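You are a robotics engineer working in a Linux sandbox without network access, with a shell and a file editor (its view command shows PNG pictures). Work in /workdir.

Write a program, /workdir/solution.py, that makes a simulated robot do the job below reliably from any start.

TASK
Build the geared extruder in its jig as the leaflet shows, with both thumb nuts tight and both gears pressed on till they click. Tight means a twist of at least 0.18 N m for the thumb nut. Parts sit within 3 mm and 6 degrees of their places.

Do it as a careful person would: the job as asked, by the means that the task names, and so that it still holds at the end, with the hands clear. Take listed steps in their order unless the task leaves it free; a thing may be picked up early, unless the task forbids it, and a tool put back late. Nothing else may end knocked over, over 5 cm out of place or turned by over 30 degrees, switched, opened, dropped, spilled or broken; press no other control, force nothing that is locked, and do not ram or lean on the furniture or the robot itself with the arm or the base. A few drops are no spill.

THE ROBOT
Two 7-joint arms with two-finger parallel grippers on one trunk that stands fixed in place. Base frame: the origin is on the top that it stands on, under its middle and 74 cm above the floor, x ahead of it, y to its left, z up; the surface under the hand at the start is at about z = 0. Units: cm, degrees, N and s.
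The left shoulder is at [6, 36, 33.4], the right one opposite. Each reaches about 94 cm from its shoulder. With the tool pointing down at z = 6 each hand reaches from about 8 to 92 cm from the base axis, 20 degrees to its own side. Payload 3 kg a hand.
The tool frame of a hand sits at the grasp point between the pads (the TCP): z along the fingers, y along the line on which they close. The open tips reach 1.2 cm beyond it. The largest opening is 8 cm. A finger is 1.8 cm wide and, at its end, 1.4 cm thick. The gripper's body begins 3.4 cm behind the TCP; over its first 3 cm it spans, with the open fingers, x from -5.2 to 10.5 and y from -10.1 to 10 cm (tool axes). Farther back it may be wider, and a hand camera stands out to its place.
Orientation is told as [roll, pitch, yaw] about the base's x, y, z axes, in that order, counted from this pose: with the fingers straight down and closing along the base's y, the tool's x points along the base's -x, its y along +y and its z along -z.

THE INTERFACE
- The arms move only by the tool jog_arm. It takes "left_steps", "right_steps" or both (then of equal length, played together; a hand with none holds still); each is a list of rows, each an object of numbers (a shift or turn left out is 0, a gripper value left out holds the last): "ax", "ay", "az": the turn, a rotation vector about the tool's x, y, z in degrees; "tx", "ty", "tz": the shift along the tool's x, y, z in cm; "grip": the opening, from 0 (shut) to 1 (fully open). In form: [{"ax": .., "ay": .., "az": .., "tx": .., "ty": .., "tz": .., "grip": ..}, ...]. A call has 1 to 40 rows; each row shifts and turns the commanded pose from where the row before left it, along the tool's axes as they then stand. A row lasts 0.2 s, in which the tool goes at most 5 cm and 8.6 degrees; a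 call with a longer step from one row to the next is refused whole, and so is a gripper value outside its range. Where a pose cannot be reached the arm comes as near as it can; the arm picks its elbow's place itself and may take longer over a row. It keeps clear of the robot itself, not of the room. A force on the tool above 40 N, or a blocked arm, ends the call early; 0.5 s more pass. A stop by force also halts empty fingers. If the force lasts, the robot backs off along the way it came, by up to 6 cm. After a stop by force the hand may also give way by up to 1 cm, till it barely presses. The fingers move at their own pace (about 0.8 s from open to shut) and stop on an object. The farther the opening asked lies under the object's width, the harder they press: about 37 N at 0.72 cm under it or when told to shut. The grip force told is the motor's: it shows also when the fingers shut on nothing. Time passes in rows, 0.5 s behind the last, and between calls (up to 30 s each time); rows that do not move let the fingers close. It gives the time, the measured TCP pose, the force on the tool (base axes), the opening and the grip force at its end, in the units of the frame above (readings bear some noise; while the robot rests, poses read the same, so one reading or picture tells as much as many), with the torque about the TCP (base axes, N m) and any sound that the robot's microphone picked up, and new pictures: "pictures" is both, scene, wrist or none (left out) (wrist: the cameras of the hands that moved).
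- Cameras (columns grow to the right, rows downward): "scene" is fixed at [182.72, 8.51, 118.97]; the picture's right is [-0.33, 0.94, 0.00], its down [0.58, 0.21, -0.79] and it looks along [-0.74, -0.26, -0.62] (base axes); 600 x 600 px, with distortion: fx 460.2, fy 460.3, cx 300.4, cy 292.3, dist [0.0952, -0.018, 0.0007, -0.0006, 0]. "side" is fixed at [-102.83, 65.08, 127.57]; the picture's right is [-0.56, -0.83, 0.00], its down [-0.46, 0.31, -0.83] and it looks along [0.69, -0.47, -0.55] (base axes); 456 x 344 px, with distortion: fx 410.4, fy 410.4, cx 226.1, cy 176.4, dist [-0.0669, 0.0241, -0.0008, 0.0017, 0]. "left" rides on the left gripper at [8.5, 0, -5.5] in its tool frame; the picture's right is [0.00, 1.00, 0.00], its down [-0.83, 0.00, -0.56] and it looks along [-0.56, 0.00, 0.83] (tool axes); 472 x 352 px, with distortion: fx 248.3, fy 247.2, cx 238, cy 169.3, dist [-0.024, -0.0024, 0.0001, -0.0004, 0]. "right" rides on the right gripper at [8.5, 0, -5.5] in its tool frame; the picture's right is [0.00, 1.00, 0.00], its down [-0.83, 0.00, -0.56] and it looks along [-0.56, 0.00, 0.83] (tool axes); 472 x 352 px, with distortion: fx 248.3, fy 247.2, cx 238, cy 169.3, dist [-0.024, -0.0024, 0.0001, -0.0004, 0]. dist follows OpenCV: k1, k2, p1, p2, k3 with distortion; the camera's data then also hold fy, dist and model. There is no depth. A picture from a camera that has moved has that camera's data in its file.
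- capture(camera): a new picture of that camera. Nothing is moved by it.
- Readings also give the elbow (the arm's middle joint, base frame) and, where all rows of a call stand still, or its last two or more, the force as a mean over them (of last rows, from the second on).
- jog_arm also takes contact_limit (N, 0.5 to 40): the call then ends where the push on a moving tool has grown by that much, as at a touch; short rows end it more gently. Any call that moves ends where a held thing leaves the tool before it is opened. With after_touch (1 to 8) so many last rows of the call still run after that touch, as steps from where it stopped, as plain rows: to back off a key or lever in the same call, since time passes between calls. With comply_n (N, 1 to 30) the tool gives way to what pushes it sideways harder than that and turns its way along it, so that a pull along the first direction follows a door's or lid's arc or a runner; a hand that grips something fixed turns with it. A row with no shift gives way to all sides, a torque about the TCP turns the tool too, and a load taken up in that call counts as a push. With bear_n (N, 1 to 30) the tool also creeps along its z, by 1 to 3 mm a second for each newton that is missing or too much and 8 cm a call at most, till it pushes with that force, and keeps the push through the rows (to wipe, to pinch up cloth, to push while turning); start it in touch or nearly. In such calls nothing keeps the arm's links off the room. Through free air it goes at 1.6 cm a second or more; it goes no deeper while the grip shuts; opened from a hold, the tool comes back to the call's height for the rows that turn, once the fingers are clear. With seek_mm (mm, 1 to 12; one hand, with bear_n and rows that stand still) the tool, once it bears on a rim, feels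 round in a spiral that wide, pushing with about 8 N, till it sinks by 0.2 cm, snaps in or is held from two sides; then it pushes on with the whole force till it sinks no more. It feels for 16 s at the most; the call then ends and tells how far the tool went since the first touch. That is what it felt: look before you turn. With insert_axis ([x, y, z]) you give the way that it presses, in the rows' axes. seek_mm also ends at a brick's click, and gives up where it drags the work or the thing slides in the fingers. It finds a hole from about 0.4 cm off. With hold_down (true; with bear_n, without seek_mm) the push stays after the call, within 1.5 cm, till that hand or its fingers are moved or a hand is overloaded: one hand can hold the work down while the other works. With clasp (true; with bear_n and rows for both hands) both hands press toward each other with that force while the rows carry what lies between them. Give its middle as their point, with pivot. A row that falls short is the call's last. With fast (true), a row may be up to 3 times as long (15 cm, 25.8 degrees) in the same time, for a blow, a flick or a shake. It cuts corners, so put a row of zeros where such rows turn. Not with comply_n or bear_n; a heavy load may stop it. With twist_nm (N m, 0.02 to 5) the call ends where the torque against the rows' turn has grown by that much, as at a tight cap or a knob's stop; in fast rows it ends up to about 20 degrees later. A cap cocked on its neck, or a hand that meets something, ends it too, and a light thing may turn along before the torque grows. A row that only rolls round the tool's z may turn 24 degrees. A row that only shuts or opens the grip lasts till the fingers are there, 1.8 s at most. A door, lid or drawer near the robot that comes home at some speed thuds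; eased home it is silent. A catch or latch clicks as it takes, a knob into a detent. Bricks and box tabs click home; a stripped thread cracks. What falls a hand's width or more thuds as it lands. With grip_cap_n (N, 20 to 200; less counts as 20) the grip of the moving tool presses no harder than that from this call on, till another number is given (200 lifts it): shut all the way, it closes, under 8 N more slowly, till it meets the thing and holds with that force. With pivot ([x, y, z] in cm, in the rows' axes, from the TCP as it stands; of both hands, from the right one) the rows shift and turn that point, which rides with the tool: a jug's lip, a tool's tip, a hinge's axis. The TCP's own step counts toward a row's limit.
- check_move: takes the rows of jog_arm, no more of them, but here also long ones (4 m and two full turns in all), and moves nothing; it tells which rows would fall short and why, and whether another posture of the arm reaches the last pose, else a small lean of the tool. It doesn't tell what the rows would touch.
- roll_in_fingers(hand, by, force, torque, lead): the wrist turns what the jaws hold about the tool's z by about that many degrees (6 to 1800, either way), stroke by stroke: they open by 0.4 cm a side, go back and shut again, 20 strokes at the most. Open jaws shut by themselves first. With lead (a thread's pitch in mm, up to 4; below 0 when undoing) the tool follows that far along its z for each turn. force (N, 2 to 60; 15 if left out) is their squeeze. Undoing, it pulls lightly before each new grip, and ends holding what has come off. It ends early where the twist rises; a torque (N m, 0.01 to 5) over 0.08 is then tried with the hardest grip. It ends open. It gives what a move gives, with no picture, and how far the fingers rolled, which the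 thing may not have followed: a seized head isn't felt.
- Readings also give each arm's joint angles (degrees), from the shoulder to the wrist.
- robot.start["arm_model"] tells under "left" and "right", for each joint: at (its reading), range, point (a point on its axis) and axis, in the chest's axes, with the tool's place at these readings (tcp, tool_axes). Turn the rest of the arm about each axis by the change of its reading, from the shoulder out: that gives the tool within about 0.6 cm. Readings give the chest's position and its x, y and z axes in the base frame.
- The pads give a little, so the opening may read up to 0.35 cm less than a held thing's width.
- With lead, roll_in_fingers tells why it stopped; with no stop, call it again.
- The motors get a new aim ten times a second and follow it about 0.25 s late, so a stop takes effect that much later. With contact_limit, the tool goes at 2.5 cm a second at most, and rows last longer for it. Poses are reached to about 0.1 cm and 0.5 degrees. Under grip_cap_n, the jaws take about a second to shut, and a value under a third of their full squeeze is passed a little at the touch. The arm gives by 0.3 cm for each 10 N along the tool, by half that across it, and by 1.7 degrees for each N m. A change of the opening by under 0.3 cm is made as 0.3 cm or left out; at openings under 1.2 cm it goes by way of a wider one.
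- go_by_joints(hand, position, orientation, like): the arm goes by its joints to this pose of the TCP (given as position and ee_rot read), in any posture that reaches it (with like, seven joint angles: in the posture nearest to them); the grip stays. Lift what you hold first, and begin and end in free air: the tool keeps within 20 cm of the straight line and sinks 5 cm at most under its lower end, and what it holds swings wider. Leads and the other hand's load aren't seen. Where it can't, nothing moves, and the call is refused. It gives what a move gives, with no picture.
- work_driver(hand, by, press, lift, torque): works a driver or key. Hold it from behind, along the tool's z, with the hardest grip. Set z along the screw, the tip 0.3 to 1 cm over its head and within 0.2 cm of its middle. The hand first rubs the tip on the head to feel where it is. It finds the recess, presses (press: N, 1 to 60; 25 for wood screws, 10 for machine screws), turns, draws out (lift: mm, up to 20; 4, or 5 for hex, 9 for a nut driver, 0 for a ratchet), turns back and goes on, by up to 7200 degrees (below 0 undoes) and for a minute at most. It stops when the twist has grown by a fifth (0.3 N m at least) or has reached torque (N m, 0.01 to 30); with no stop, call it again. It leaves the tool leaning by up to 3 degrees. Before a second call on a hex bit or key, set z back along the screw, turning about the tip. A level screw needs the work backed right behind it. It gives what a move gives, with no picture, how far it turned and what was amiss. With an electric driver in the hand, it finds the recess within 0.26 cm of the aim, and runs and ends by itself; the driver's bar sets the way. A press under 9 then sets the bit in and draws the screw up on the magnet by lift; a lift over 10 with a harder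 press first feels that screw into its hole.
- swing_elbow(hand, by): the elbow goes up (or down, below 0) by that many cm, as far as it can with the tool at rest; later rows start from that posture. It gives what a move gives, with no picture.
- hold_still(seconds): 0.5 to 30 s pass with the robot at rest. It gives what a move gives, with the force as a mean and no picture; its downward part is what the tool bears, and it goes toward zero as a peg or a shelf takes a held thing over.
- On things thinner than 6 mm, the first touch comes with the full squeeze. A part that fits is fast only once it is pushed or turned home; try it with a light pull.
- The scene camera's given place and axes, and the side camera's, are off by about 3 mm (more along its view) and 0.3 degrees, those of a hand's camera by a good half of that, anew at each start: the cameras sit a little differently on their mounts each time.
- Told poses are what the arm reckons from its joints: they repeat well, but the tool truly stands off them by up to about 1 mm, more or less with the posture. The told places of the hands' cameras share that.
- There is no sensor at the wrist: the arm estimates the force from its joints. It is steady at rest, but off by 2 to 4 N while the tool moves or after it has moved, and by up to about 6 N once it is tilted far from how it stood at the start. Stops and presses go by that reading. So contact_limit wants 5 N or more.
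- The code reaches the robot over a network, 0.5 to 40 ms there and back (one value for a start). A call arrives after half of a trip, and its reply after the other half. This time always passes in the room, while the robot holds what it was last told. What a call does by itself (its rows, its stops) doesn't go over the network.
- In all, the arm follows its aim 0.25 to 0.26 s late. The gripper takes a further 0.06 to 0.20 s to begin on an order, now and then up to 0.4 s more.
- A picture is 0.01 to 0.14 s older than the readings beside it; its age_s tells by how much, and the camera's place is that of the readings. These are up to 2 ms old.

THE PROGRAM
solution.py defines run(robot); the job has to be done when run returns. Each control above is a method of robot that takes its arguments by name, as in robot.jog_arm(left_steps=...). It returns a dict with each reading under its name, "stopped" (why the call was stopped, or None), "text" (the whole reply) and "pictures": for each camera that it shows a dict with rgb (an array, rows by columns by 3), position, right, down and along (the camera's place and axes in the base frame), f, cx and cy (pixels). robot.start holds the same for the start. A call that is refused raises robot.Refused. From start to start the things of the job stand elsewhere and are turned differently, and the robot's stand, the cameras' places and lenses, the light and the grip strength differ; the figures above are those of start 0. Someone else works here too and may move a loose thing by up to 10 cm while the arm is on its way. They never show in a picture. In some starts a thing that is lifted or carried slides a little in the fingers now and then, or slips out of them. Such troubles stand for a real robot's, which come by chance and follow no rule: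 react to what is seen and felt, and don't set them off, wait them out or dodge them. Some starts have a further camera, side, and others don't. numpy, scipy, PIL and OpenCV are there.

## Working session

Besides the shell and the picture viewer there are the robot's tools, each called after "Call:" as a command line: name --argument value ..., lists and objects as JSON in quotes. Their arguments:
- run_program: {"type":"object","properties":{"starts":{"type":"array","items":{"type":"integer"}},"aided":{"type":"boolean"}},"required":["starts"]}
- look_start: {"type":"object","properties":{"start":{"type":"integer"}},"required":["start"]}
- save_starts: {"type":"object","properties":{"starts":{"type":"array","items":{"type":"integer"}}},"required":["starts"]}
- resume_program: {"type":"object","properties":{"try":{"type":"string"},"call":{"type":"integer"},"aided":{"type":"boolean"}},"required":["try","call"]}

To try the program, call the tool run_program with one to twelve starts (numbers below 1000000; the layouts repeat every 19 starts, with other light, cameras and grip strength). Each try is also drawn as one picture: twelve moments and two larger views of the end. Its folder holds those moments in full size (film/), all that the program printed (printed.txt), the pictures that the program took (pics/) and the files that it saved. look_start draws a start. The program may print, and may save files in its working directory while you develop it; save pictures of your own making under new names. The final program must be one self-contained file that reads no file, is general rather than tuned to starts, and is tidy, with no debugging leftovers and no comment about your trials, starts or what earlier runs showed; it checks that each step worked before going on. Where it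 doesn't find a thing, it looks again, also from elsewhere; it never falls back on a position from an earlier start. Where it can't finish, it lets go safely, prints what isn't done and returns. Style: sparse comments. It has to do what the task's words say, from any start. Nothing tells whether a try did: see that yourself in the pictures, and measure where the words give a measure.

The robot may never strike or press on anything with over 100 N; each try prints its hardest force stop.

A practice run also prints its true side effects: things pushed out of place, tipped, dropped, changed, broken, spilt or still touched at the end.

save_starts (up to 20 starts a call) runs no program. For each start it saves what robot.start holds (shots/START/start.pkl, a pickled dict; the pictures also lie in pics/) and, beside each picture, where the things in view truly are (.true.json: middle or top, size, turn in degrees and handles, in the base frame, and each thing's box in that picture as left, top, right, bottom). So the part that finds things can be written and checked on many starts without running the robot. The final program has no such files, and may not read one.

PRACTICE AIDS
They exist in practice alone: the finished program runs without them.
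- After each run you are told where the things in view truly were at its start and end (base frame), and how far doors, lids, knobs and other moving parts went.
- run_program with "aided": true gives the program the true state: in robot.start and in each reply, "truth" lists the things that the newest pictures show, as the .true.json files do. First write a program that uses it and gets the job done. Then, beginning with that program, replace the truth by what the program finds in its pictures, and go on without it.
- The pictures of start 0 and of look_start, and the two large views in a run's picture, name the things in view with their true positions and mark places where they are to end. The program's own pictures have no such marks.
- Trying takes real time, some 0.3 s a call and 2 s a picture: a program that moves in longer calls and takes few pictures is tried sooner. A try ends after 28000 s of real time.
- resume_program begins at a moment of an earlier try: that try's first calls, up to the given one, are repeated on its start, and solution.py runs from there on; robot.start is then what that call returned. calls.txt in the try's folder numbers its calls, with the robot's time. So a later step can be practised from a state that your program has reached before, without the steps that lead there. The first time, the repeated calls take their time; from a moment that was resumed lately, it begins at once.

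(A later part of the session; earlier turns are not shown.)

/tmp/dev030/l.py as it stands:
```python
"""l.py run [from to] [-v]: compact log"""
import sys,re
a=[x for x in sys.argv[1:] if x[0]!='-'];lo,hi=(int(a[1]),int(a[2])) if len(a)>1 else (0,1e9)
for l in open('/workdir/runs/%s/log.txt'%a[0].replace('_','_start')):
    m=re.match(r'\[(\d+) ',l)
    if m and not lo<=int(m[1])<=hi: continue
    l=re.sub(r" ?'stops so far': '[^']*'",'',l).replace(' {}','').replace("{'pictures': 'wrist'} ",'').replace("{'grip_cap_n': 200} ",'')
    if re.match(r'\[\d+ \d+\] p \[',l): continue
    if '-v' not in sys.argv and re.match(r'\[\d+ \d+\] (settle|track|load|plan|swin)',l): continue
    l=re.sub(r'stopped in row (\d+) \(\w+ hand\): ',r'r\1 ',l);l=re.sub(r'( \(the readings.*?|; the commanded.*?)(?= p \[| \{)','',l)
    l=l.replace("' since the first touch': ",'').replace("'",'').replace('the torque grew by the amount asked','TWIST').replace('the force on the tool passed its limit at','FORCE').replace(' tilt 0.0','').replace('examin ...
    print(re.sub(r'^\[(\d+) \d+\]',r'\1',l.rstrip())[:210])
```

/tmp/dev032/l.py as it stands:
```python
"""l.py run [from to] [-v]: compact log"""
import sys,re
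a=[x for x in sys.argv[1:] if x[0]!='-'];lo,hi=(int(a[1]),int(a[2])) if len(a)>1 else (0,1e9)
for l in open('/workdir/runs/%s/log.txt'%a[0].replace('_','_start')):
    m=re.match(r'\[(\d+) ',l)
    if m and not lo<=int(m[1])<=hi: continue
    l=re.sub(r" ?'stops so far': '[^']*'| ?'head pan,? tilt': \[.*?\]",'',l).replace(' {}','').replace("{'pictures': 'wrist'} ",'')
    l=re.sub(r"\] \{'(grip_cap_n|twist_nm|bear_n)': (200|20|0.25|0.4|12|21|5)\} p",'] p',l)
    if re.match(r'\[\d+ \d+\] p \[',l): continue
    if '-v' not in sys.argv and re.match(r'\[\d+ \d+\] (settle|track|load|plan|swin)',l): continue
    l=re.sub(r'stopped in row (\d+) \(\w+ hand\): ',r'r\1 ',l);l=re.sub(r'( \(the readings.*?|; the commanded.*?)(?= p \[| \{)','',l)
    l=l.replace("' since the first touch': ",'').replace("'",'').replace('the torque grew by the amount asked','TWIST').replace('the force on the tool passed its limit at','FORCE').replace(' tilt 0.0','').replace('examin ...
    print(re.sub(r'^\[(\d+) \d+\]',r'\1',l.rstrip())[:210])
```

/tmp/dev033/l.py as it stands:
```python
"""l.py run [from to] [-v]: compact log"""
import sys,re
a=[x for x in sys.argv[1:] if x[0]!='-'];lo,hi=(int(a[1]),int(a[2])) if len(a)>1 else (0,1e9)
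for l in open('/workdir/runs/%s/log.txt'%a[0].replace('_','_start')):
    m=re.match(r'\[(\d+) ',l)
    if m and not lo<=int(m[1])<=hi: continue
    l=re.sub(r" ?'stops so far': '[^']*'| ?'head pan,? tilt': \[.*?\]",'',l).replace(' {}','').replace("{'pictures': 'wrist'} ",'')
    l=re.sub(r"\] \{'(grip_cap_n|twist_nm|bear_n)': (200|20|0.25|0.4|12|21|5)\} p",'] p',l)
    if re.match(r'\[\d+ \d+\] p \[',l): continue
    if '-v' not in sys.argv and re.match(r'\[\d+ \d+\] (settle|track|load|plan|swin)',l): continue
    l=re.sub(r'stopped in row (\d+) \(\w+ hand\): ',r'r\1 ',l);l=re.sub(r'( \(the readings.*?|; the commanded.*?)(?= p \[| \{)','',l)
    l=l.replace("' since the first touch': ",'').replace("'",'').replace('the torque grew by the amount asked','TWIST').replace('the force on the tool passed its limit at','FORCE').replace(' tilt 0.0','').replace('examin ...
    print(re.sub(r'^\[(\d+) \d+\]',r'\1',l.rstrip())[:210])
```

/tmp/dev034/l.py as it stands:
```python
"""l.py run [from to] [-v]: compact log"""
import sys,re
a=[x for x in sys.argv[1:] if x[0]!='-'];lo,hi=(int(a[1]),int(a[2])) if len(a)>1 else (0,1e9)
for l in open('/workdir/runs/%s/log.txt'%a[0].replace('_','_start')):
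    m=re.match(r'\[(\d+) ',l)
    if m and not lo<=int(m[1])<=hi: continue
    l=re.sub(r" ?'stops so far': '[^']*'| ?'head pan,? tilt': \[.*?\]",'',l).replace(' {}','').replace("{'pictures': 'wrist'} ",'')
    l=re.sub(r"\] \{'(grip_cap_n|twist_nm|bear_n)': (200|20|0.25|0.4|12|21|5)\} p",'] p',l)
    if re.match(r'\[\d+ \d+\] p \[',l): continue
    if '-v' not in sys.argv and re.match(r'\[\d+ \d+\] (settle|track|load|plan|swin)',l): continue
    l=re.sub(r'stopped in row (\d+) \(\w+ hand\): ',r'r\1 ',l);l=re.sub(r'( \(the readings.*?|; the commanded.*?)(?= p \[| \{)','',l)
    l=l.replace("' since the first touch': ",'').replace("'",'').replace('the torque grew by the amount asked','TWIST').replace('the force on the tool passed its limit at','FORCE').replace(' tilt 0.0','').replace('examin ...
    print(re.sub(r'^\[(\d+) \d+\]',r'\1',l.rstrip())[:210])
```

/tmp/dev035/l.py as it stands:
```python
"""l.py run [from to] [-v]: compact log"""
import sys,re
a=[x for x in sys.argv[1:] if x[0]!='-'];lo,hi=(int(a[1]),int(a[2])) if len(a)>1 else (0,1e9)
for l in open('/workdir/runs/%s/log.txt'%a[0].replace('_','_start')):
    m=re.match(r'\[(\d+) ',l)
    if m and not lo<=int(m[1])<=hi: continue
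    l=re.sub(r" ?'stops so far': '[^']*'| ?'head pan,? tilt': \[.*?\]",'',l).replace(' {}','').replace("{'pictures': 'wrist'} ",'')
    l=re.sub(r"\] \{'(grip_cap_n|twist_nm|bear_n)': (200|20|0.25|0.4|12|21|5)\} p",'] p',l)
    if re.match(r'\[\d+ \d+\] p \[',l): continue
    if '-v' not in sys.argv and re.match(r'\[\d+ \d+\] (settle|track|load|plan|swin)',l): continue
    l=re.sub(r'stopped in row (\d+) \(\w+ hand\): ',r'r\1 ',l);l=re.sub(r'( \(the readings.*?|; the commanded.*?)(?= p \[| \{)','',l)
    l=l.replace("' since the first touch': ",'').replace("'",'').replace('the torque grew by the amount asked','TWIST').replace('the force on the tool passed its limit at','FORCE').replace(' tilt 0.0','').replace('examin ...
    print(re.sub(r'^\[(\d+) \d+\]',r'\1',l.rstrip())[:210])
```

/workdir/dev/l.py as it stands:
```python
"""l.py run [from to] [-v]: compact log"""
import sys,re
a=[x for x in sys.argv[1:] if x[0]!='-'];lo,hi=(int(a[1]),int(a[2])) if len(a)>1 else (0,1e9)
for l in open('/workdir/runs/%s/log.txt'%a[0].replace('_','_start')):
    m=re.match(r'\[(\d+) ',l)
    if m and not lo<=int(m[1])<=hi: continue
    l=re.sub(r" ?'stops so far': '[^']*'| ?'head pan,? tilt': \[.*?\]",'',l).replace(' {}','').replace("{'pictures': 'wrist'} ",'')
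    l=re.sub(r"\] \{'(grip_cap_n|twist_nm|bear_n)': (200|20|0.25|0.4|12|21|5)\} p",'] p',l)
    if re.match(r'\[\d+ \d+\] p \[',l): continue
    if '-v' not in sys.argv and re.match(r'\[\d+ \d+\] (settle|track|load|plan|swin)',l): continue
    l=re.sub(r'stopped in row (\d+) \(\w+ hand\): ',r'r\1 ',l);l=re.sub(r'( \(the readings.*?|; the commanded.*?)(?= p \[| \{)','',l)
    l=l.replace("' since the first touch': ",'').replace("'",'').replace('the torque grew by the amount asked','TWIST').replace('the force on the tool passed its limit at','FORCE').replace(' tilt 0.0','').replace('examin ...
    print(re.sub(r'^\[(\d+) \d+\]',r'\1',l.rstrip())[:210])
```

Call:
run_program --starts '[103,104,62,63,64,65,66,67,68,69,70,71]' --aided true

```text
start 103: the program ran to its end; ended at 1728 s after 612 calls; force stops 0; side effects: none; picture: runs/035_start103/film.png
truly, at the start (base frame, cm): extruder motor middle [78.6, 11.4, 4.0], turned 132.0 degrees; sealed bearing middle [75.7, -3.0, 2.0], turned 180.0 degrees; drive shaft middle [64.2, -3.0, 3.4], turned 180.0 degrees; idler arm middle [85.2, -4.9, 1.0], turned 3.0 degrees; sealed bearing middle [70.2, -3.0, 2.0], turned 180.0 degrees; filament guide middle [54.7, -3.8, 1.8], turned -39.0 degrees; cover plate middle [47.7, -9.0, 2.1], turned -180.0 degrees; thumb nut middle [37.2, -13.2, 1.6], turned 0.0 degrees; thumb nut middle [38.4, -2.1, 1.6], turned -145.0 degrees; small gear middle [39.1, 13.8, 1.9], turned 11.0 degrees; large gear middle [17.1, 2.8, 1.9], turned 166.0 degrees; extruder leaflet middle [46.3, -31.0, 13.3], turned 179.0 degrees; extruder frame middle [47.7, 6.0, 3.6], turned -180.0 degrees; extruder kit board middle [47.7, -1.5, 1.0], turned -180.0 degrees
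truly, at the end (base frame, cm): extruder motor middle [51.0, 5.9, 4.5], turned -180.0 degrees; drive shaft middle [46.5, 5.9, 5.5], turned -105.0 degrees; idler arm middle [44.1, 6.8, 4.0], turned 178.0 degrees; idler spring middle [42.1, 8.1, 3.6], turned 180.0 degrees; filament guide middle [46.0, 8.7, 4.0], turned 180.0 degrees; cover plate middle [47.8, 5.9, 5.5], turned 180.0 degrees; thumb nut middle [54.3, 6.0, 6.6], turned -110.0 degrees; thumb nut middle [41.2, 6.0, 6.6], turned -97.0 degrees; small gear middle [51.0, 5.9, 7.0], turned 114.0 degrees; large gear middle [46.5, 5.9, 7.0], turned -84.0 degrees; extruder leaflet middle [46.3, -31.0, 13.3], turned 179.0 degrees
idler arm: it slipped out of the fingers
filament guide: it slipped out of the fingers
The extruder is built.
built 12

start 104: the program ran to its end; ended at 2754 s after 784 calls; force stops 4, the hardest at 48 N; side effects: ex frame was pushed out of place; picture: runs/035_start104/film.png
truly, at the start (base frame, cm): extruder motor middle [57.3, -2.7, 4.0], turned 100.0 degrees; sealed bearing middle [75.7, -3.0, 2.0], turned -180.0 degrees; drive shaft middle [64.2, -3.0, 3.4], turned -180.0 degrees; idler arm middle [85.0, -7.1, 1.0], turned -162.0 degrees; sealed bearing middle [70.2, -3.0, 2.0], turned -180.0 degrees; idler spring middle [76.5, 0.5, 1.4], turned 163.0 degrees; filament guide middle [80.3, 8.5, 1.8], turned 59.0 degrees; cover plate middle [47.7, -9.0, 2.1], turned -180.0 degrees; thumb nut middle [35.3, -8.7, 1.6], turned 169.0 degrees; thumb nut middle [37.9, -1.2, 1.6], turned -80.0 degrees; small gear middle [43.7, 13.6, 1.9], turned 4.0 degrees; large gear middle [16.6, 11.2, 1.9], turned -84.0 degrees; extruder leaflet middle [44.9, -31.0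, 13.3], turned -180.0 degrees; extruder frame middle [47.7, 6.0, 3.6], turned -180.0 degrees; extruder kit board middle [47.7, -1.5, 1.0], turned -180.0 degrees; blue network lead middle [93.0, 12.9, 0.3]
truly, at the end (base frame, cm): extruder motor middle [65.7, 0.2, 5.6], turned -169.0 degrees; sealed bearing middle [59.3, -1.1, 4.6], turned 124.0 degrees; drive shaft middle [61.2, -0.8, 6.1], turned 63.0 degrees; idler arm middle [58.8, -0.4, 4.4], turned -167.0 degrees; sealed bearing middle [61.4, -0.7, 4.0], turned -109.0 degrees; idler spring middle [56.8, 0.5, 3.8], turned -169.0 degrees; filament guide middle [68.6, 2.0, 1.5], turned -165.0 degrees; cover plate middle [62.5, -0.5, 6.3], turned -168.0 degrees; thumb nut middle [60.4, -5.2, 1.8], turned -99.0 degrees; thumb nut middle [56.1, -1.7, 6.7], turned 7.0 degrees; small gear middle [53.8, 14.0, 1.9], turned 3.0 degrees; large gear middle [26.6, 12.2, 1.9], turned -85.0 degrees; blue network lead middle [100.0, 13.0, 0.4]; white network lead middle [100.1, 6.8, 0.5]; blue network plug middle [110.7, 10.1, 0.1], turned -94.0 degrees; blue network plug middle [111.1, 14.4, -0.4], turned -93.0 degrees
second thumb nut: the arm did not get there (stopped in row 26 (right hand): the force on the tool passed its limit at 45 N (the readings are from after the stop); the commanded pose is now the measured one)
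thumb nut: the arm did not get there (stopped in row 6 (right hand): the force on the tool passed its limit at 48 N (the readings are from after the stop); the commanded pose is now the measured one)
second thumb nut: the fingers met something beside it
second thumb nut: the arm did not get there (stopped in row 14 (left hand): the force on the tool passed its limit at 43 N (the readings are from after the stop); the commanded pose is now the measured one)
second thumb nut: the arm did not get there (None)
second thumb nut: the arm did not get there (None)
second thumb nut: the fingers met something beside it
second thumb nut: it is not to be seen
second thumb nut: the arm did not get there (stopped in row 14 (right hand): the force on the tool passed its limit at 48 N (the readings are from after the stop); the commanded pose is now the measured one)
FAILED second thumb nut Mishap('the second thumb nut could not be built in')
filament guide: it is not to be seen
filament guide: it is not to be seen
built 8

start 62: the program ran to its end; ended at 2019 s after 730 calls; force stops 0; side effects: none; picture: runs/035_start62/film.png
truly, at the start (base frame, cm): extruder motor middle [52.4, 15.0, 4.0], turned -69.0 degrees; sealed bearing middle [75.7, -3.0, 2.0], turned -180.0 degrees; drive shaft middle [64.2, -3.0, 3.4], turned -180.0 degrees; idler arm middle [84.8, 7.5, 1.2], turned -19.0 degrees; sealed bearing middle [70.2, -3.0, 2.0], turned -180.0 degrees; idler spring middle [66.1, 10.2, 1.7], turned -74.0 degrees; filament guide middle [65.5, -10.5, 1.8], turned -146.0 degrees; cover plate middle [47.7, -9.0, 2.1], turned -180.0 degrees; thumb nut middle [27.9, -1.3, 1.6], turned 172.0 degrees; thumb nut middle [37.9, 13.4, 1.6], turned -28.0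 degrees; small gear middle [30.8, -8.0, 1.9], turned -78.0 degrees; large gear middle [18.2, 13.0, 1.9], turned -87.0 degrees; extruder leaflet middle [47.4, -29.9, 13.3], turned -179.0 degrees; extruder kit board middle [47.7, -1.5, 1.0], turned -180.0 degrees; extruder frame middle [47.7, 6.0, 3.6], turned -180.0 degrees
truly, at the end (base frame, cm): extruder motor middle [51.0, 6.0, 4.5], turned -90.0 degrees; idler arm middle [44.2, 6.8, 4.0], turned 178.0 degrees; cover plate middle [47.8, 6.0, 5.5], turned 180.0 degrees; thumb nut middle [54.4, 6.0, 6.6], turned -178.0 degrees; thumb nut middle [41.3, 6.0, 6.6], turned 21.0 degrees; small gear middle [51.0, 6.0, 7.0], turned -161.0 degrees; large gear middle [46.5, 6.0, 7.0], turned 89.0 degrees; extruder leaflet middle [47.4, -29.9, 13.3], turned -179.0 degrees
motor: it slipped out of the fingers
shaft bearing: it slipped out of the fingers
drive shaft: it slipped out of the fingers
cover plate: it slipped out of the fingers
second thumb nut: it slipped out of the fingers
small gear: it slipped out of the fingers
large gear: it slipped out of the fingers
The extruder is built.
built 12

start 63: the program ran to its end; ended at 2183 s after 738 calls; force stops 0; side effects: none; picture: runs/035_start63/film.png
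truly, at the start (base frame, cm): extruder motor middle [65.6, 12.3, 4.0], turned -95.0 degrees; sealed bearing middle [75.7, -3.0, 2.0], turned 180.0 degrees; drive shaft middle [64.2, -3.0, 3.4], turned 180.0 degrees; idler arm middle [58.0, 15.0, 1.8], turned 9.0 degrees; sealed bearing middle [70.2, -3.0, 2.0], turned 180.0 degrees; idler spring middle [61.8, 0.1, 1.4], turned -6.0 degrees; filament guide middle [60.5, -13.2, 1.8], turned -123.0 degrees; cover plate middle [47.7, -9.0, 2.1], turned -180.0 degrees; thumb nut middle [42.0, -2.8, 1.6], turned -112.0 degrees; thumb nut middle [36.1, -14.4, 1.6], turned 47.0 degrees; small gear middle [52.8, 13.9, 1.9], turned -46.0 degrees; large gear middle [19.1, -8.3, 1.9], turned 145.0 degrees; extruder leaflet middle [50.0, -31.6, 13.3], turned -180.0 degrees; extruder frame middle [47.7, 6.0, 3.6], turned -180.0 degrees; extruder kit board middle [47.7, -1.5, 1.0], turned -180.0 degrees; blue network lead middle [93.0, 12.8, 0.3]
truly, at the end (base frame, cm): extruder motor middle [51.0, 5.8, 4.5], turned 0.0 degrees; drive shaft middle [46.5, 5.8, 5.5], turned 167.0 degrees; idler arm middle [44.1, 6.6, 4.0], turned 178.0 degrees; idler spring middle [42.1, 7.7, 3.6], turned 0.0 degrees; filament guide middle [45.9, 8.6, 4.0], turned -180.0 degrees; cover plate middle [47.8, 5.8, 5.5], turned -180.0 degrees; thumb nut middle [41.2, 5.8, 6.6], turned -49.0 degrees; thumb nut middle [54.3, 5.9, 6.6], turned -150.0 degrees; small gear middle [50.9, 5.8, 7.0], turned -130.0 degrees; large gear middle [46.5, 5.8, 7.0], turned -101.0 degrees; extruder leaflet middle [50.0, -31.6, 13.3], turned -180.0 degrees
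motor: it slipped out of the fingers
drive shaft: it slipped out of the fingers
drive shaft: the fingers did not close on it
drive shaft: the fingers cannot get at it
second thumb nut: it slipped out of the fingers
The extruder is built.
built 12

start 64: the program ran to its end; ended at 3211 s after 1111 calls; force stops 0; side effects: none; picture: runs/035_start64/film.png
truly, at the start (base frame, cm): extruder motor middle [84.6, -7.0, 3.6], turned 152.0 degrees; sealed bearing middle [75.7, -3.0, 2.0], turned 180.0 degrees; drive shaft middle [64.2, -3.0, 3.4], turned 180.0 degrees; idler arm middle [63.2, -9.7, 1.8], turned -167.0 degrees; sealed bearing middle [70.2, -3.0, 2.0], turned 180.0 degrees; idler spring middle [43.6, 0.1, 1.4], turned -131.0 degrees; filament guide middle [55.4, 13.5, 1.8], turned 105.0 degrees; cover plate middle [47.7, -9.0, 2.1], turned 180.0 degrees; thumb nut middle [58.3, -6.4, 1.6], turned 103.0 degrees; thumb nut middle [35.8, 1.2, 1.6], turned -91.0 degrees; small gear middle [35.8, -17.0, 1.9], turned -175.0 degrees; large gear middle [17.8, 12.5, 1.9], turned 15.0 degrees; extruder leaflet middle [45.7, -31.0, 13.3], turned -180.0 degrees; extruder frame middle [47.7, 6.0, 3.6], turned 180.0 degrees; extruder kit board middle [47.7, -1.5, 1.0], turned 180.0 degrees; blue network lead middle [93.0, 12.8, 0.3]
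truly, at the end (base frame, cm): extruder motor middle [51.0, 5.7, 4.5], turned 0.0 degrees; idler arm middle [44.1, 6.5, 4.0], turned 179.0 degrees; idler spring middle [42.1, 7.8, 3.6], turned -180.0 degrees; filament guide middle [46.0, 8.8, 3.7], turned -180.0 degrees; cover plate middle [47.7, 5.7, 5.5], turned 180.0 degrees; thumb nut middle [54.3, 5.8, 6.6], turned 155.0 degrees; thumb nut middle [41.2, 5.8, 6.6], turned -13.0 degrees; small gear middle [51.0, 5.7, 7.0], turned -66.0 degrees; large gear middle [46.4, 5.8, 7.0], turned 121.0 degrees; blue network lead middle [93.0, 12.8, 0.3]; white network lead middle [93.0, 6.0, 0.3]; blue network plug middle [104.0, 10.8, 0.6], turned -90.0 degrees; blue network plug middle [104.0, 14.8, 0.6], turned -90.0 degrees; white network plug middle [104.0, 8.0, 0.6], turned -90.0 degrees; extruder leaflet middle [45.7, -31.0, 13.3], turned -180.0 degrees; extruder frame middle [47.7, 5.8, 3.6], turned -180.0 degrees
shaft bearing: it slipped out of the fingers
spring: it slipped out of the fingers
filament guide: it slipped out of the fingers
cover plate: it slipped out of the fingers
cover plate: it is no longer where it was
second thumb nut: it slipped out of the fingers
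FAILED filament guide Mishap('the filament guide could not be built in')
large gear: it slipped out of the fingers
filament guide: it is not to be seen
filament guide: it is not to be seen
built 11

start 65: the program ran to its end; ended at 2085 s after 713 calls; force stops 0; side effects: none; picture: runs/035_start65/film.png
truly, at the start (base frame, cm): extruder motor middle [78.6, 11.4, 4.0], turned 132.0 degrees; sealed bearing middle [75.7, -3.0, 2.0], turned -180.0 degrees; drive shaft middle [64.2, -3.0, 3.4], turned -180.0 degrees; idler arm middle [85.2, -4.9, 1.0], turned 3.0 degrees; sealed bearing middle [70.2, -3.0, 2.0], turned -180.0 degrees; idler spring middle [45.8, 11.0, 1.4], turned 175.0 degrees; filament guide middle [54.7, -3.8, 1.8], turned -39.0 degrees; cover plate middle [47.7, -9.0, 2.1], turned -180.0 degrees; thumb nut middle [37.2, -13.2, 1.6], turned 0.0 degrees; thumb nut middle [38.4, -2.1, 1.6], turned -145.0 degrees; small gear middle [39.1, 13.8, 1.9], turned 11.0 degrees; large gear middle [17.1, 2.8, 1.9], turned 166.0 degrees; extruder leaflet middle [46.3, -31.0, 13.3], turned 179.0 degrees; extruder kit board middle [47.7, -1.5, 1.0], turned -180.0 degrees; extruder frame middle [47.7, 6.0, 3.6], turned -180.0 degrees; blue network lead middle [93.0, 12.9, 0.3]
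truly, at the end (base frame, cm): extruder motor middle [51.0, 6.1, 4.5], turned -90.0 degrees; sealed bearing middle [44.4, 6.1, 4.2], turned 118.0 degrees; drive shaft middle [46.4, 6.1, 5.5], turned 109.0 degrees; idler arm middle [44.1, 6.8, 4.0], turned 178.0 degrees; sealed bearing middle [46.4, 6.0, 3.4], turned 120.0 degrees; idler spring middle [42.1, 8.0, 3.6], turned -180.0 degrees; filament guide middle [45.9, 8.8, 4.0], turned -180.0 degrees; cover plate middle [47.8, 6.1, 5.5], turned 180.0 degrees; thumb nut middle [54.3, 6.1, 6.6], turned 75.0 degrees; thumb nut middle [41.2, 6.1, 6.6], turned -89.0 degrees; small gear middle [51.0, 6.1, 7.0], turned -100.0 degrees; large gear middle [46.4, 6.1, 7.0], turned 48.0 degrees; extruder leaflet middle [46.3, -31.0, 13.3], turned 179.0 degrees
motor: it slipped out of the fingers
idler arm: it slipped out of the fingers
second thumb nut: it slipped out of the fingers
The extruder is built.
built 12

start 66: the program ran to its end; ended at 2347 s after 835 calls; force stops 0; side effects: none; picture: runs/035_start66/film.png
truly, at the start (base frame, cm): extruder motor middle [57.3, -2.7, 4.0], turned 100.0 degrees; sealed bearing middle [75.7, -3.0, 2.0], turned -180.0 degrees; drive shaft middle [64.2, -3.0, 3.4], turned -180.0 degrees; idler arm middle [85.0, -7.1, 1.0], turned -162.0 degrees; sealed bearing middle [70.2, -3.0, 2.0], turned -180.0 degrees; idler spring middle [76.5, 0.5, 1.4], turned 163.0 degrees; filament guide middle [80.3, 8.5, 1.8], turned 59.0 degrees; cover plate middle [47.7, -9.0, 2.1], turned -180.0 degrees; thumb nut middle [35.3, -8.7, 1.6], turned 169.0 degrees; thumb nut middle [37.9, -1.2, 1.6], turned -80.0 degrees; small gear middle [43.7, 13.6, 1.9], turned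 4.0 degrees; large gear middle [16.6, 11.2, 1.9], turned -84.0 degrees; extruder leaflet middle [44.9, -31.0, 13.3], turned -180.0 degrees; extruder frame middle [47.7, 6.0, 3.6], turned -180.0 degrees; extruder kit board middle [47.7, -1.5, 1.0], turned -180.0 degrees
truly, at the end (base frame, cm): extruder motor middle [51.0, 6.1, 4.5], turned 180.0 degrees; idler arm middle [44.2, 6.8, 4.0], turned 178.0 degrees; idler spring middle [42.3, 8.0, 3.6], turned 179.0 degrees; filament guide middle [46.0, 8.8, 4.0], turned 180.0 degrees; cover plate middle [47.8, 6.1, 5.5], turned 180.0 degrees; thumb nut middle [54.3, 6.1, 6.6], turned -161.0 degrees; thumb nut middle [41.2, 6.1, 6.6], turned -40.0 degrees; small gear middle [51.0, 6.1, 7.0], turned 66.0 degrees; large gear middle [46.5, 6.1, 7.0], turned 154.0 degrees; extruder leaflet middle [44.9, -31.0, 13.3], turned -180.0 degrees
motor: it slipped out of the fingers
motor: the arm did not get there (None)
Looking at the motor: the arm did not get there (None)
Looking at the motor: the arm did not get there (None)
drive shaft: it slipped out of the fingers
spring: it slipped out of the fingers
second thumb nut: it slipped out of the fingers
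small gear: it slipped out of the fingers
large gear: the fingers met something beside it
large gear: the fingers met something beside it
large gear: the fingers met something beside it
The extruder is built.
built 12

start 67: the program ran to its end; ended at 3128 s after 1042 calls; force stops 1, the hardest at 180 N; side effects: none; picture: runs/035_start67/film.png
truly, at the start (base frame, cm): extruder motor middle [75.9, -14.3, 4.0], turned 154.0 degrees; sealed bearing middle [75.7, -3.0, 2.0], turned -180.0 degrees; drive shaft middle [64.2, -3.0, 3.4], turned -180.0 degrees; idler arm middle [56.4, -1.2, 1.8], turned 104.0 degrees; sealed bearing middle [70.2, -3.0, 2.0], turned -180.0 degrees; idler spring middle [80.1, -4.7, 1.4], turned 162.0 degrees; filament guide middle [59.9, 7.4, 1.8], turned -95.0 degrees; cover plate middle [47.7, -9.0, 2.1], turned -180.0 degrees; thumb nut middle [16.7, -0.7, 1.6], turned -67.0 degrees; thumb nut middle [14.4, -11.6, 1.6], turned -63.0 degrees; small gear middle [15.5, 10.6, 1.9], turned -167.0 degrees; large gear middle [27.7, 9.5, 1.9], turned 71.0 degrees; extruder leaflet middle [50.1, -30.5, 13.3], turned 180.0 degrees; extruder frame middle [47.7, 6.0, 3.6], turned -180.0 degrees; extruder kit board middle [47.7, -1.5, 1.0], turned -180.0 degrees
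truly, at the end (base frame, cm): extruder motor middle [51.1, 5.4, 4.5], turned 90.0 degrees; sealed bearing middle [44.4, 5.5, 4.2], turned 66.0 degrees; drive shaft middle [46.5, 5.4, 5.6], turned -178.0 degrees; idler arm middle [44.0, 6.2, 4.0], turned -178.0 degrees; sealed bearing middle [46.6, 5.5, 3.4], turned 119.0 degrees; idler spring middle [42.1, 7.3, 3.6], turned -180.0 degrees; filament guide middle [39.6, 17.3, 0.7], turned 72.0 degrees; cover plate middle [47.9, 5.4, 5.5], turned -179.0 degrees; thumb nut middle [41.3, 5.4, 6.6], turned -10.0 degrees; thumb nut middle [54.4, 5.5, 6.6], turned -112.0 degrees; small gear middle [15.6, 10.2, 1.9], turned -166.0 degrees; large gear middle [27.9, 9.1, 1.9], turned 71.0 degrees; extruder frame middle [47.8, 5.5, 3.6], turned -180.0 degrees; extruder kit board middle [47.8, -2.0, 1.0], turned -180.0 degrees; extruder leaflet middle [50.1, -30.5, 13.3], turned 180.0 degrees; patchbay kit board middle [47.7, -3.0, -24.0], turned 180.0 degrees
motor: it slipped out of the fingers
drive shaft: it slipped out of the fingers
idler arm: it slipped out of the fingers
idler bearing: it slipped out of the fingers
spring: it is no longer where it was
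spring: it slipped out of the fingers
first thumb nut: it slipped out of the fingers
second thumb nut: it slipped out of the fingers
second thumb nut: it slipped out of the fingers
second thumb nut: it is no longer where it was
built 9

start 68: the program ran to its end; ended at 2412 s after 728 calls; force stops 2, the hardest at 40 N; side effects: none; picture: runs/035_start68/film.png
truly, at the start (base frame, cm): extruder motor middle [69.3, 12.9, 4.0], turned 147.0 degrees; sealed bearing middle [75.7, -3.0, 2.0], turned 180.0 degrees; drive shaft middle [64.2, -3.0, 3.4], turned 180.0 degrees; idler arm middle [57.4, 12.8, 1.8], turned -119.0 degrees; sealed bearing middle [70.2, -3.0, 2.0], turned 180.0 degrees; idler spring middle [83.3, -1.3, 0.6], turned 91.0 degrees; filament guide middle [52.2, -2.2, 1.8], turned -104.0 degrees; cover plate middle [47.7, -9.0, 2.1], turned -180.0 degrees; thumb nut middle [27.4, -15.3, 1.6], turned -144.0 degrees; thumb nut middle [28.0, -4.4, 1.6], turned 76.0 degrees; small gear middle [22.7, 1.1, 1.9], turned 70.0 degrees; large gear middle [14.1, 2.9, 1.9], turned -81.0 degrees; extruder leaflet middle [47.3, -30.4, 13.3], turned -178.0 degrees; extruder kit board middle [47.7, -1.5, 1.0], turned -180.0 degrees; extruder frame middle [47.7, 6.0, 3.6], turned -180.0 degrees
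truly, at the end (base frame, cm): extruder motor middle [49.7, 6.7, 4.5], turned -180.0 degrees; sealed bearing middle [45.1, 6.7, 3.4], turned 116.0 degrees; drive shaft middle [43.7, 5.4, 3.6], turned 18.0 degrees; idler arm middle [34.8, -6.1, 1.8], turned 180.0 degrees; sealed bearing middle [57.2, 1.8, 1.2], turned -152.0 degrees; idler spring middle [83.3, -1.3, 0.6], turned 91.0 degrees; filament guide middle [51.1, -1.3, 1.8], turned -103.0 degrees; cover plate middle [46.7, -8.2, 2.1], turned -179.0 degrees; thumb nut middle [26.5, -14.7, 1.6], turned -144.0 degrees; thumb nut middle [26.9, -3.8, 1.6], turned 76.0 degrees; small gear middle [21.6, 1.7, 1.9], turned 71.0 degrees; large gear middle [13.0, 3.4, 1.9], turned -81.0 degrees; extruder kit board middle [46.6, -0.7, 1.0], turned -180.0 degrees; extruder frame middle [46.4, 6.8, 3.6], turned -180.0 degrees; extruder leaflet middle [47.3, -30.4, 13.3], turned -178.0 degrees; battery kit board middle [47.7, -3.0, -35.1], turned -180.0 degrees
shaft bearing: it slipped out of the fingers
shaft bearing: the fingers cannot get at it
shaft bearing: the fingers cannot get at it
drive shaft: it slipped out of the fingers
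drive shaft: the fingers did not close on it
drive shaft: the fingers cannot get at it
drive shaft: the fingers cannot get at it
drive shaft: the fingers cannot get at it
drive shaft: the fingers cannot get at it
drive shaft: the fingers cannot get at it
drive shaft: the fingers cannot get at it
FAILED drive shaft Mishap('the drive shaft could not be built in')
idler arm: it does not go in
idler arm: it slipped out of the fingers
idler arm: it does not go in
idler arm: it does not go in
idler arm: it does not go in
idler arm: it slipped out of the fingers
idler arm: it does not go in
idler arm: it does not go in
FAILED idler arm Mishap('the idler arm could not be built in')
FAILED idler bearing KeyError('idler arm')
idler arm: it does not go in
idler arm: it does not go in
idler arm: it does not go in
idler arm: it does not go in
idler arm: it does not go in
built 2

start 69: the program ran to its end; ended at 2928 s after 916 calls; force stops 1, the hardest at 43 N; side effects: ex frame was pushed out of place; picture: runs/035_start69/film.png
truly, at the start (base frame, cm): extruder motor middle [75.5, -10.2, 4.0], turned -19.0 degrees; sealed bearing middle [75.7, -3.0, 2.0], turned 180.0 degrees; drive shaft middle [64.2, -3.0, 3.4], turned 180.0 degrees; idler arm middle [65.2, 9.5, 2.2], turned 29.0 degrees; sealed bearing middle [70.2, -3.0, 2.0], turned 180.0 degrees; idler spring middle [84.2, -3.1, 0.6], turned 21.0 degrees; filament guide middle [76.3, 0.9, 1.8], turned -174.0 degrees; cover plate middle [47.7, -9.0, 2.1], turned -180.0 degrees; thumb nut middle [47.8, -15.4, 1.6], turned -9.0 degrees; thumb nut middle [35.0, 7.7, 1.6], turned -118.0 degrees; small gear middle [27.9, -11.3, 1.9], turned -50.0 degrees; large gear middle [17.0, -6.9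, 1.9], turned -78.0 degrees; extruder leaflet middle [49.3, -30.8, 13.3], turned -179.0 degrees; extruder frame middle [47.7, 6.0, 3.6], turned -180.0 degrees; extruder kit board middle [47.7, -1.5, 1.0], turned -180.0 degrees
truly, at the end (base frame, cm): extruder motor middle [37.0, 17.6, 4.5], turned 61.0 degrees; sealed bearing middle [33.8, 12.1, 4.2], turned 165.0 degrees; drive shaft middle [34.7, 13.8, 5.5], turned -169.0 degrees; idler arm middle [33.0, 12.2, 4.0], turned -121.0 degrees; sealed bearing middle [34.7, 13.8, 3.4], turned -59.0 degrees; filament guide middle [31.9, 14.9, 3.8], turned -119.0 degrees; cover plate middle [35.4, 14.9, 5.5], turned -120.0 degrees; thumb nut middle [41.6, 5.3, 2.0], turned -85.0 degrees; thumb nut middle [32.2, 9.3, 7.0], turned -154.0 degrees; small gear middle [28.0, -11.3, 1.9], turned -50.0 degrees; large gear middle [17.0, -6.9, 1.9], turned -78.0 degrees; white network lead middle [93.0, 6.0, 0.3]; blue network lead middle [93.0, 12.8, 0.3]; extruder leaflet middle [49.3, -30.8, 13.3], turned -179.0 degrees; white network plug middle [104.0, 4.0, 0.6], turned -90.0 degrees; extruder kit board middle [47.7, -1.5, 1.0], turned 180.0 degrees
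motor: it slipped out of the fingers
idler arm: it slipped out of the fingers
idler bearing: it slipped out of the fingers
filament guide: it slipped out of the fingers
first thumb nut: it does not go in
thumb nut: the arm did not get there (stopped in row 11 (right hand): the force on the tool passed its limit at 43 N (the readings are from after the stop); the commanded pose is now the measured one)
first thumb nut: it is not to be seen
first thumb nut: it does not go in
first thumb nut: it does not go in
first thumb nut: it is not to be seen
built 8

start 70: the program ran to its end; ended at 2178 s after 810 calls; force stops 0; side effects: none; picture: runs/035_start70/film.png
truly, at the start (base frame, cm): extruder motor middle [55.3, 13.9, 4.0], turned 0.0 degrees; sealed bearing middle [70.7, -3.0, 2.0], turned 180.0 degrees; drive shaft middle [59.2, -3.0, 3.4], turned 180.0 degrees; idler arm middle [76.1, 13.4, 1.8], turned -131.0 degrees; sealed bearing middle [65.2, -3.0, 2.0], turned 180.0 degrees; idler spring middle [79.8, 5.3, 0.9], turned -177.0 degrees; filament guide middle [66.1, -7.0, 1.8], turned 10.0 degrees; cover plate middle [42.7, -9.0, 2.1], turned -180.0 degrees; thumb nut middle [47.8, -3.0, 1.6], turned 166.0 degrees; thumb nut middle [27.3, 14.8, 1.6], turned 162.0 degrees; small gear middle [18.7, -15.8, 1.9], turned -104.0 degrees; large gear middle [10.0, 7.5, 1.9], turned -107.0 degrees; extruder leaflet middle [42.1, -31.1, 13.3], turned -178.0 degrees; extruder kit board middle [42.7, -1.5, 1.0], turned -180.0 degrees; extruder frame middle [42.7, 6.0, 3.6], turned -180.0 degrees; white network lead middle [88.0, 6.0, 0.3]
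truly, at the end (base frame, cm): extruder motor middle [46.0, 5.9, 4.5], turned 89.0 degrees; sealed bearing middle [39.4, 5.9, 4.2], turned -109.0 degrees; drive shaft middle [41.5, 5.9, 5.5], turned -105.0 degrees; idler arm middle [39.0, 6.7, 4.0], turned 180.0 degrees; sealed bearing middle [41.5, 5.9, 3.4], turned -123.0 degrees; idler spring middle [37.1, 8.1, 3.6], turned 180.0 degrees; filament guide middle [41.0, 8.7, 4.0], turned 180.0 degrees; cover plate middle [42.7, 5.9, 5.5], turned 180.0 degrees; thumb nut middle [49.4, 5.9, 6.6], turned -150.0 degrees; thumb nut middle [36.3, 6.0, 6.6], turned 174.0 degrees; small gear middle [46.0, 5.9, 7.0], turned 31.0 degrees; large gear middle [41.5, 5.9, 7.0], turned 101.0 degrees; extruder leaflet middle [42.1, -31.1, 13.3], turned -178.0 degrees
shaft bearing: it slipped out of the fingers
drive shaft: it slipped out of the fingers
idler arm: it slipped out of the fingers
Looking at the idler arm: the arm did not get there (None)
Looking at the idler arm: the arm did not get there (None)
idler bearing: it slipped out of the fingers
spring: it slipped out of the fingers
filament guide: it slipped out of the fingers
first thumb nut: it slipped out of the fingers
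second thumb nut: it slipped out of the fingers
small gear: it slipped out of the fingers
large gear: it slipped out of the fingers
The extruder is built.
built 12

start 71: the program ran to its end; ended at 2026 s after 724 calls; force stops 0; side effects: none; picture: runs/035_start71/film.png
truly, at the start (base frame, cm): extruder motor middle [67.9, -15.3, 4.0], turned -88.0 degrees; sealed bearing middle [75.7, -3.0, 2.0], turned -180.0 degrees; drive shaft middle [64.2, -3.0, 3.4], turned -180.0 degrees; idler arm middle [62.3, -10.7, 1.8], turned 90.0 degrees; sealed bearing middle [70.2, -3.0, 2.0], turned -180.0 degrees; idler spring middle [78.9, 2.7, 1.4], turned -82.0 degrees; filament guide middle [55.3, -14.9, 1.8], turned -91.0 degrees; cover plate middle [47.7, -9.0, 2.1], turned -180.0 degrees; thumb nut middle [44.4, -15.4, 1.6], turned 124.0 degrees; thumb nut middle [43.0, 12.9, 1.6], turned -27.0 degrees; small gear middle [26.8, 7.8, 1.9], turned 158.0 degrees; large gear middle [17.4, 13.6, 1.9], turned -151.0 degrees; extruder leaflet middle [45.0, -30.9, 13.3], turned 180.0 degrees; extruder frame middle [47.7, 6.0, 3.6], turned -180.0 degrees; extruder kit board middle [47.7, -1.5, 1.0], turned -180.0 degrees
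truly, at the end (base frame, cm): extruder motor middle [51.0, 5.9, 4.5], turned 0.0 degrees; sealed bearing middle [44.5, 6.0, 4.2], turned 53.0 degrees; drive shaft middle [46.4, 5.9, 5.5], turned -104.0 degrees; idler arm middle [44.1, 6.7, 4.0], turned 178.0 degrees; sealed bearing middle [46.4, 5.9, 3.4], turned -117.0 degrees; idler spring middle [42.1, 8.1, 3.6], turned -180.0 degrees; filament guide middle [45.9, 8.7, 4.0], turned -180.0 degrees; cover plate middle [47.8, 6.0, 5.5], turned -180.0 degrees; thumb nut middle [54.3, 6.0, 6.6], turned 6.0 degrees; thumb nut middle [41.2, 6.0, 6.6], turned 39.0 degrees; small gear middle [51.0, 5.9, 7.0], turned -108.0 degrees; large gear middle [46.4, 5.9, 7.0], turned 28.0 degrees; extruder leaflet middle [45.0, -30.9, 13.3], turned 180.0 degrees
idler bearing: it slipped out of the fingers
spring: it slipped out of the fingers
filament guide: it slipped out of the fingers
large gear: it slipped out of the fingers
large gear: it slipped out of the fingers
The extruder is built.
built 12
```

```bash
cd /workdir
grep -n "STEP" runs/035_start104/log.txt | tail -4; python3 dev/l.py 035_104 0 9999 | awk '/STEP 10/{f=1} f' | head -50 | cut -c1-260
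```

```text
161:[249 670] === STEP 8 cover plate real 1476
177:[272 731] === STEP 9 first thumb nut real 1579
211:[357 989] === STEP 10 second thumb nut real 2373
390:[683 2418] === STEP 11 filament guide real 5636
357 === STEP 10 second thumb nut real 2373
361 ex thumb nut 0.78 [35.32 -8.75 0.81] yaw 12.0 | true [35.3 -8.7 1.6] yaw 169.0 tilt 0 err [0.02 -0.05 -0.04]
373 TOUCH p [54.27 5.91 7.84] F [1.2 -0.3 -0.8] Tz 0.04 gap 2.51
374 {bear_n: 9 seek_mm: 2} {[-0.02 -0.02 -0.03]} p [54.25 5.89 7.81] F [-0.7 -0.1 6.5] Tz -0.02 gap 2.51
375 {bear_n: 1} p [54.25 5.89 7.82] F [-0.5 2.0 -0.4] Tz 0.07 gap 2.51
375 >> caught
376 TOUCH p [54.25 5.89 7.82] F [0.7 -0.1 -0.2] Tz 0.06 gap 2.51
377 TOUCH p [54.25 5.89 7.82] F [0.5 0.5 -0.7] Tz 0.11 gap 2.51
378 inserted None at [0. 0.01 0.58] yaw -0.9 tilt 0.2
386 ex thumb nut 0.63 [54.88 5.82 6.61] yaw -100.6 tilt 39.8 | true [54.3 5.9 7.1] yaw 21.0 tilt 0 err [0.1 -0.01 0.09]
386 MISFIT [0.16 0.64 39.85] kit [7.24 -0.09 5.82] yaw -100.9 tilt 39.8
394 >> set_down
395 STOP:r26 FORCE 45 N p [58.77 -6.36 8.56] F [0.1 0.1 2.8] Tz -0.09 gap 2.32
395 PRINT second thumb nut: the arm did not get there (r26 FORCE 45 N (the readings are from after the stop); the commanded pose is now the measured one)
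395 >> recover
396 >> set_down
397 STOP:r6 FORCE 48 N p [58.84 -6.27 8.39] F [-1.0 0.6 4.7] Tz -0.16 gap 2.35
397 PRINT thumb nut: the arm did not get there (r6 FORCE 48 N (the readings are from after the stop); the commanded pose is now the measured one)
404 ex thumb nut 0.15 [59.69 -6.4 2.07] yaw 165.0 tilt 90.0 | true [59.0 -7.2 7.4] yaw 106.0 tilt 25 err [-0.04 0.99 -5.33]
404 >> search
408 spot thumb nut 0.36 [54.84 -8.36 2.4] yaw 65.9 tilt 96.9
412 ex thumb nut 0.17 [56.69 -9.59 1.29] yaw 64.5 tilt 64.3 | true [59.1 -6.7 7.7] yaw 141.0 tilt 77 err [-2.02 -2.34 -6.08]
412 spot thumb nut 0.33 [84.76 14.7 1.42] yaw -63.3 tilt 83.9
416 ex thumb nut 0.17 [85.56 12.29 0.02] yaw 21.9 | true [64.5 -6.1 1.6] yaw 158.0 tilt 180 err [21.06 18.39 -0.83]
416 spot thumb nut 0.31 [48.19 1.59 4.26] yaw 111.7 tilt 88.2
420 ex thumb nut 0.21 [49.15 2.39 4.22] yaw -32.3 tilt 90.0 | true [49.8 0.1 6.6] yaw -39.0 tilt 0 err [0.07 2.07 -2.38]
428 spot thumb nut 0.47 [64.42 -5.98 2.51] yaw 180.0 tilt 180.0
432 ex thumb nut 0.47 [64.47 -6.08 2.3] yaw -149.6 tilt 180.0 | true [64.5 -6.1 1.6] yaw 158.0 tilt 180 err [-0.03 0.02 -0.05]
437 ex thumb nut 0.61 [64.44 -6.1 2.3] yaw -110.7 tilt 180.0 | true [64.5 -6.1 1.6] yaw 158.0 tilt 180 err [-0.06 -0. -0.05]
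444 TOUCH p [64.41 -6.15 4.04] F [1.6 5.0 3.3] Tz -0.16 gap 4.0
444 PRINT second thumb nut: the fingers met something beside it
444 >> recover
451 ex thumb nut 0.57 [64.42 -6.09 2.31] yaw 42.8 tilt 180.0 | true [64.5 -6.1 1.6] yaw 158.0 tilt 180 err [-0.08 0.01 -0.04]
452 STOP:r14 FORCE 43 N p [63.84 -8.36 7.98] F [0.5 1.8 2.2] Tz -0.19 gap 7.99
452 PRINT second thumb nut: the arm did not get there (r14 FORCE 43 N (the readings are from after the stop); the commanded pose is now the measured one)
452 >> recover
455 >> search
464 spot thumb nut 0.48 [64.45 -5.97 2.56] yaw 0.0 tilt 180.0
469 ex thumb nut 0.54 [64.42 -6.04 2.35] yaw -152.6 tilt 180.0 | true [64.5 -6.1 1.6] yaw 158.0 tilt 180 err [-0.08 0.06 0.]
470 PRINT second thumb nut: the arm did not get there (None)
470 >> recover
477 ex thumb nut 0.53 [64.45 -6.04 2.33] yaw 70.5 tilt 180.0 | true [64.5 -6.1 1.6] yaw 158.0 tilt 180 err [-0.05 0.06 -0.02]
478 PRINT second thumb nut: the arm did not get there (None)
478 >> recover
485 ex thumb nut 0.52 [64.4 -6.04 2.33] yaw -111.3 tilt 180.0 | true [64.5 -6.0 1.6] yaw 158.0 tilt 180 err [-0.1 -0.04 -0.02]
490 TOUCH p [64.68 -5.75 3.9] F [1.9 5.1 3.3] Tz -0.16 gap 4.0
490 PRINT second thumb nut: the fingers met something beside it
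490 >> recover
493 >> search
501 spot thumb nut 0.61 [64.49 -6.05 2.36] yaw -90.0 tilt 180.0
```

```bash
cd /workdir; python3 dev/l.py 035_69 0 9999 | awk '/STEP 9/{f=1} f' | head -40 | cut -c1-260
```

```text
460 === STEP 9 first thumb nut real 2848
464 ex thumb nut 0.75 [35.01 7.74 0.84] yaw 17.0 | true [35.0 7.7 1.6] yaw -118.0 tilt 0 err [0.01 0.04 -0.01]
476 TOUCH p [41.08 5.91 7.98] F [0.0 2.3 0.5] Tz 0.05 gap 2.5
477 {bear_n: 9 seek_mm: 2} {[-0.07 -0.09 -0.04]} p [41.03 5.84 7.94] F [-4.1 -1.8 6.8] Tz 0.06 gap 2.5
478 {bear_n: 1} p [41.04 5.83 7.94] F [-2.4 1.5 2.1] Tz 0.06 gap 2.5
478 >> caught
479 TOUCH p [41.03 5.85 7.94] F [-1.3 1.8 -0.1] Tz 0.06 gap 2.5
480 TOUCH p [41.03 5.84 7.94] F [-1.8 2.2 -0.2] Tz 0.09 gap 2.5
481 inserted None at [-0.11 -0.08 0.57] yaw -0.5 tilt 0.5
489 ex thumb nut 0.33 [41.8 5.84 6.64] yaw 0.1 tilt 40.4 | true [41.2 5.9 7.1] yaw 37.0 tilt 0 err [0.12 0.04 0.11]
489 >> search
493 spot thumb nut 0.42 [52.1 -8.63 2.65] yaw 166.6 tilt 124.7
497 ex thumb nut 0.34 [51.92 -9.11 3.24] yaw -175.0 tilt 113.2 | true [47.8 -15.4 1.6] yaw -9.0 tilt 0 err [3.43 6.29 1.35]
497 spot thumb nut 0.39 [41.51 5.91 6.07] yaw 0.0 tilt 14.0
501 ex thumb nut 0.34 [41.15 5.96 6.38] yaw 5.0 | true [41.2 5.9 7.1] yaw 37.0 tilt 0 err [-0.05 0.06 0.03]
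501 spot thumb nut 0.38 [60.57 42.47 1.13] yaw -157.9 tilt 73.2
506 ex thumb nut 0.17 [62.15 42.08 1.48] yaw 85.3 tilt 92.0 | true [41.2 5.9 7.1] yaw 37.0 tilt 0 err [20.95 36.93 -5.65]
515 spot thumb nut 0.37 [41.27 5.95 6.58] yaw 0.0 tilt 7.0
519 ex thumb nut 0.53 [41.24 5.3 6.65] yaw -0.5 tilt 39.5 | true [41.2 5.9 7.1] yaw 37.0 tilt 0 err [0.02 -0.12 0.13]
519 MISFIT [0.21 0.68 39.53] kit [-6.43 -0.67 5.85] yaw -0.9 tilt 39.5
524 ex thumb nut 0.43 [41.14 5.97 6.38] yaw -12.0 | true [41.2 5.9 7.1] yaw 37.0 tilt 0 err [-0.06 0.07 0.03]
535 TOUCH p [41.12 6.02 9.69] F [1.1 1.1 -8.1] Tz -0.18 gap 2.38
535 >> caught
542 TOUCH p [41.26 6.11 8.78] F [1.7 0.5 -6.4] Tz -0.1 gap 2.35
542 >> caught
543 TOUCH p [41.0 6.24 8.79] F [1.8 0.6 -5.3] Tz -0.1 gap 2.35
544 TOUCH p [40.97 6.25 8.8] F [0.8 0.6 -5.2] Tz -0.15 gap 2.35
545 TOUCH p [40.95 6.26 8.8] F [0.8 0.6 -5.4] Tz -0.13 gap 2.35
545 inserted None at [-0.29 0.14 1.43] yaw -0.1 tilt 0.4
553 ex thumb nut 0.37 [41.07 6.52 7.06] yaw -103.8 | true [41.1 6.5 7.8] yaw -128.0 tilt 3 err [-0.03 0.02 0.01]
553 >> search
557 spot thumb nut 0.43 [41.57 6.21 7.36] yaw 159.2 tilt 31.2
561 ex thumb nut 0.30 [41.1 6.51 7.05] yaw 12.0 | true [41.1 6.5 7.8] yaw -128.0 tilt 3 err [0. 0.01 0.]
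561 spot thumb nut 0.33 [45.29 8.79 6.93] yaw -162.9 tilt 96.9
565 ex thumb nut 0.28 [45.67 8.76 5.91] yaw -88.5 tilt 103.1 | true [41.1 6.5 7.8] yaw -128.0 tilt 3 err [4.71 1.54 -2.06]
565 spot thumb nut 0.29 [34.14 16.76 1.89] yaw -104.0 tilt 97.0
569 ex thumb nut 0.22 [34.77 16.82 1.49] yaw -103.6 tilt 101.0 | true [41.1 6.5 7.8] yaw -128.0 tilt 3 err [-6.33 9.58 -6.45]
578 spot thumb nut 0.39 [41.01 6.58 7.32] yaw 14.0
582 ex thumb nut 0.43 [41.1 6.52 7.04] yaw 0.0 | true [41.1 6.5 7.8] yaw -128.0 tilt 3 err [-0. 0.02 -0.01]
593 TOUCH p [40.69 6.38 10.06] F [-1.9 0.2 -6.2] Tz -0.08 gap 2.38
```

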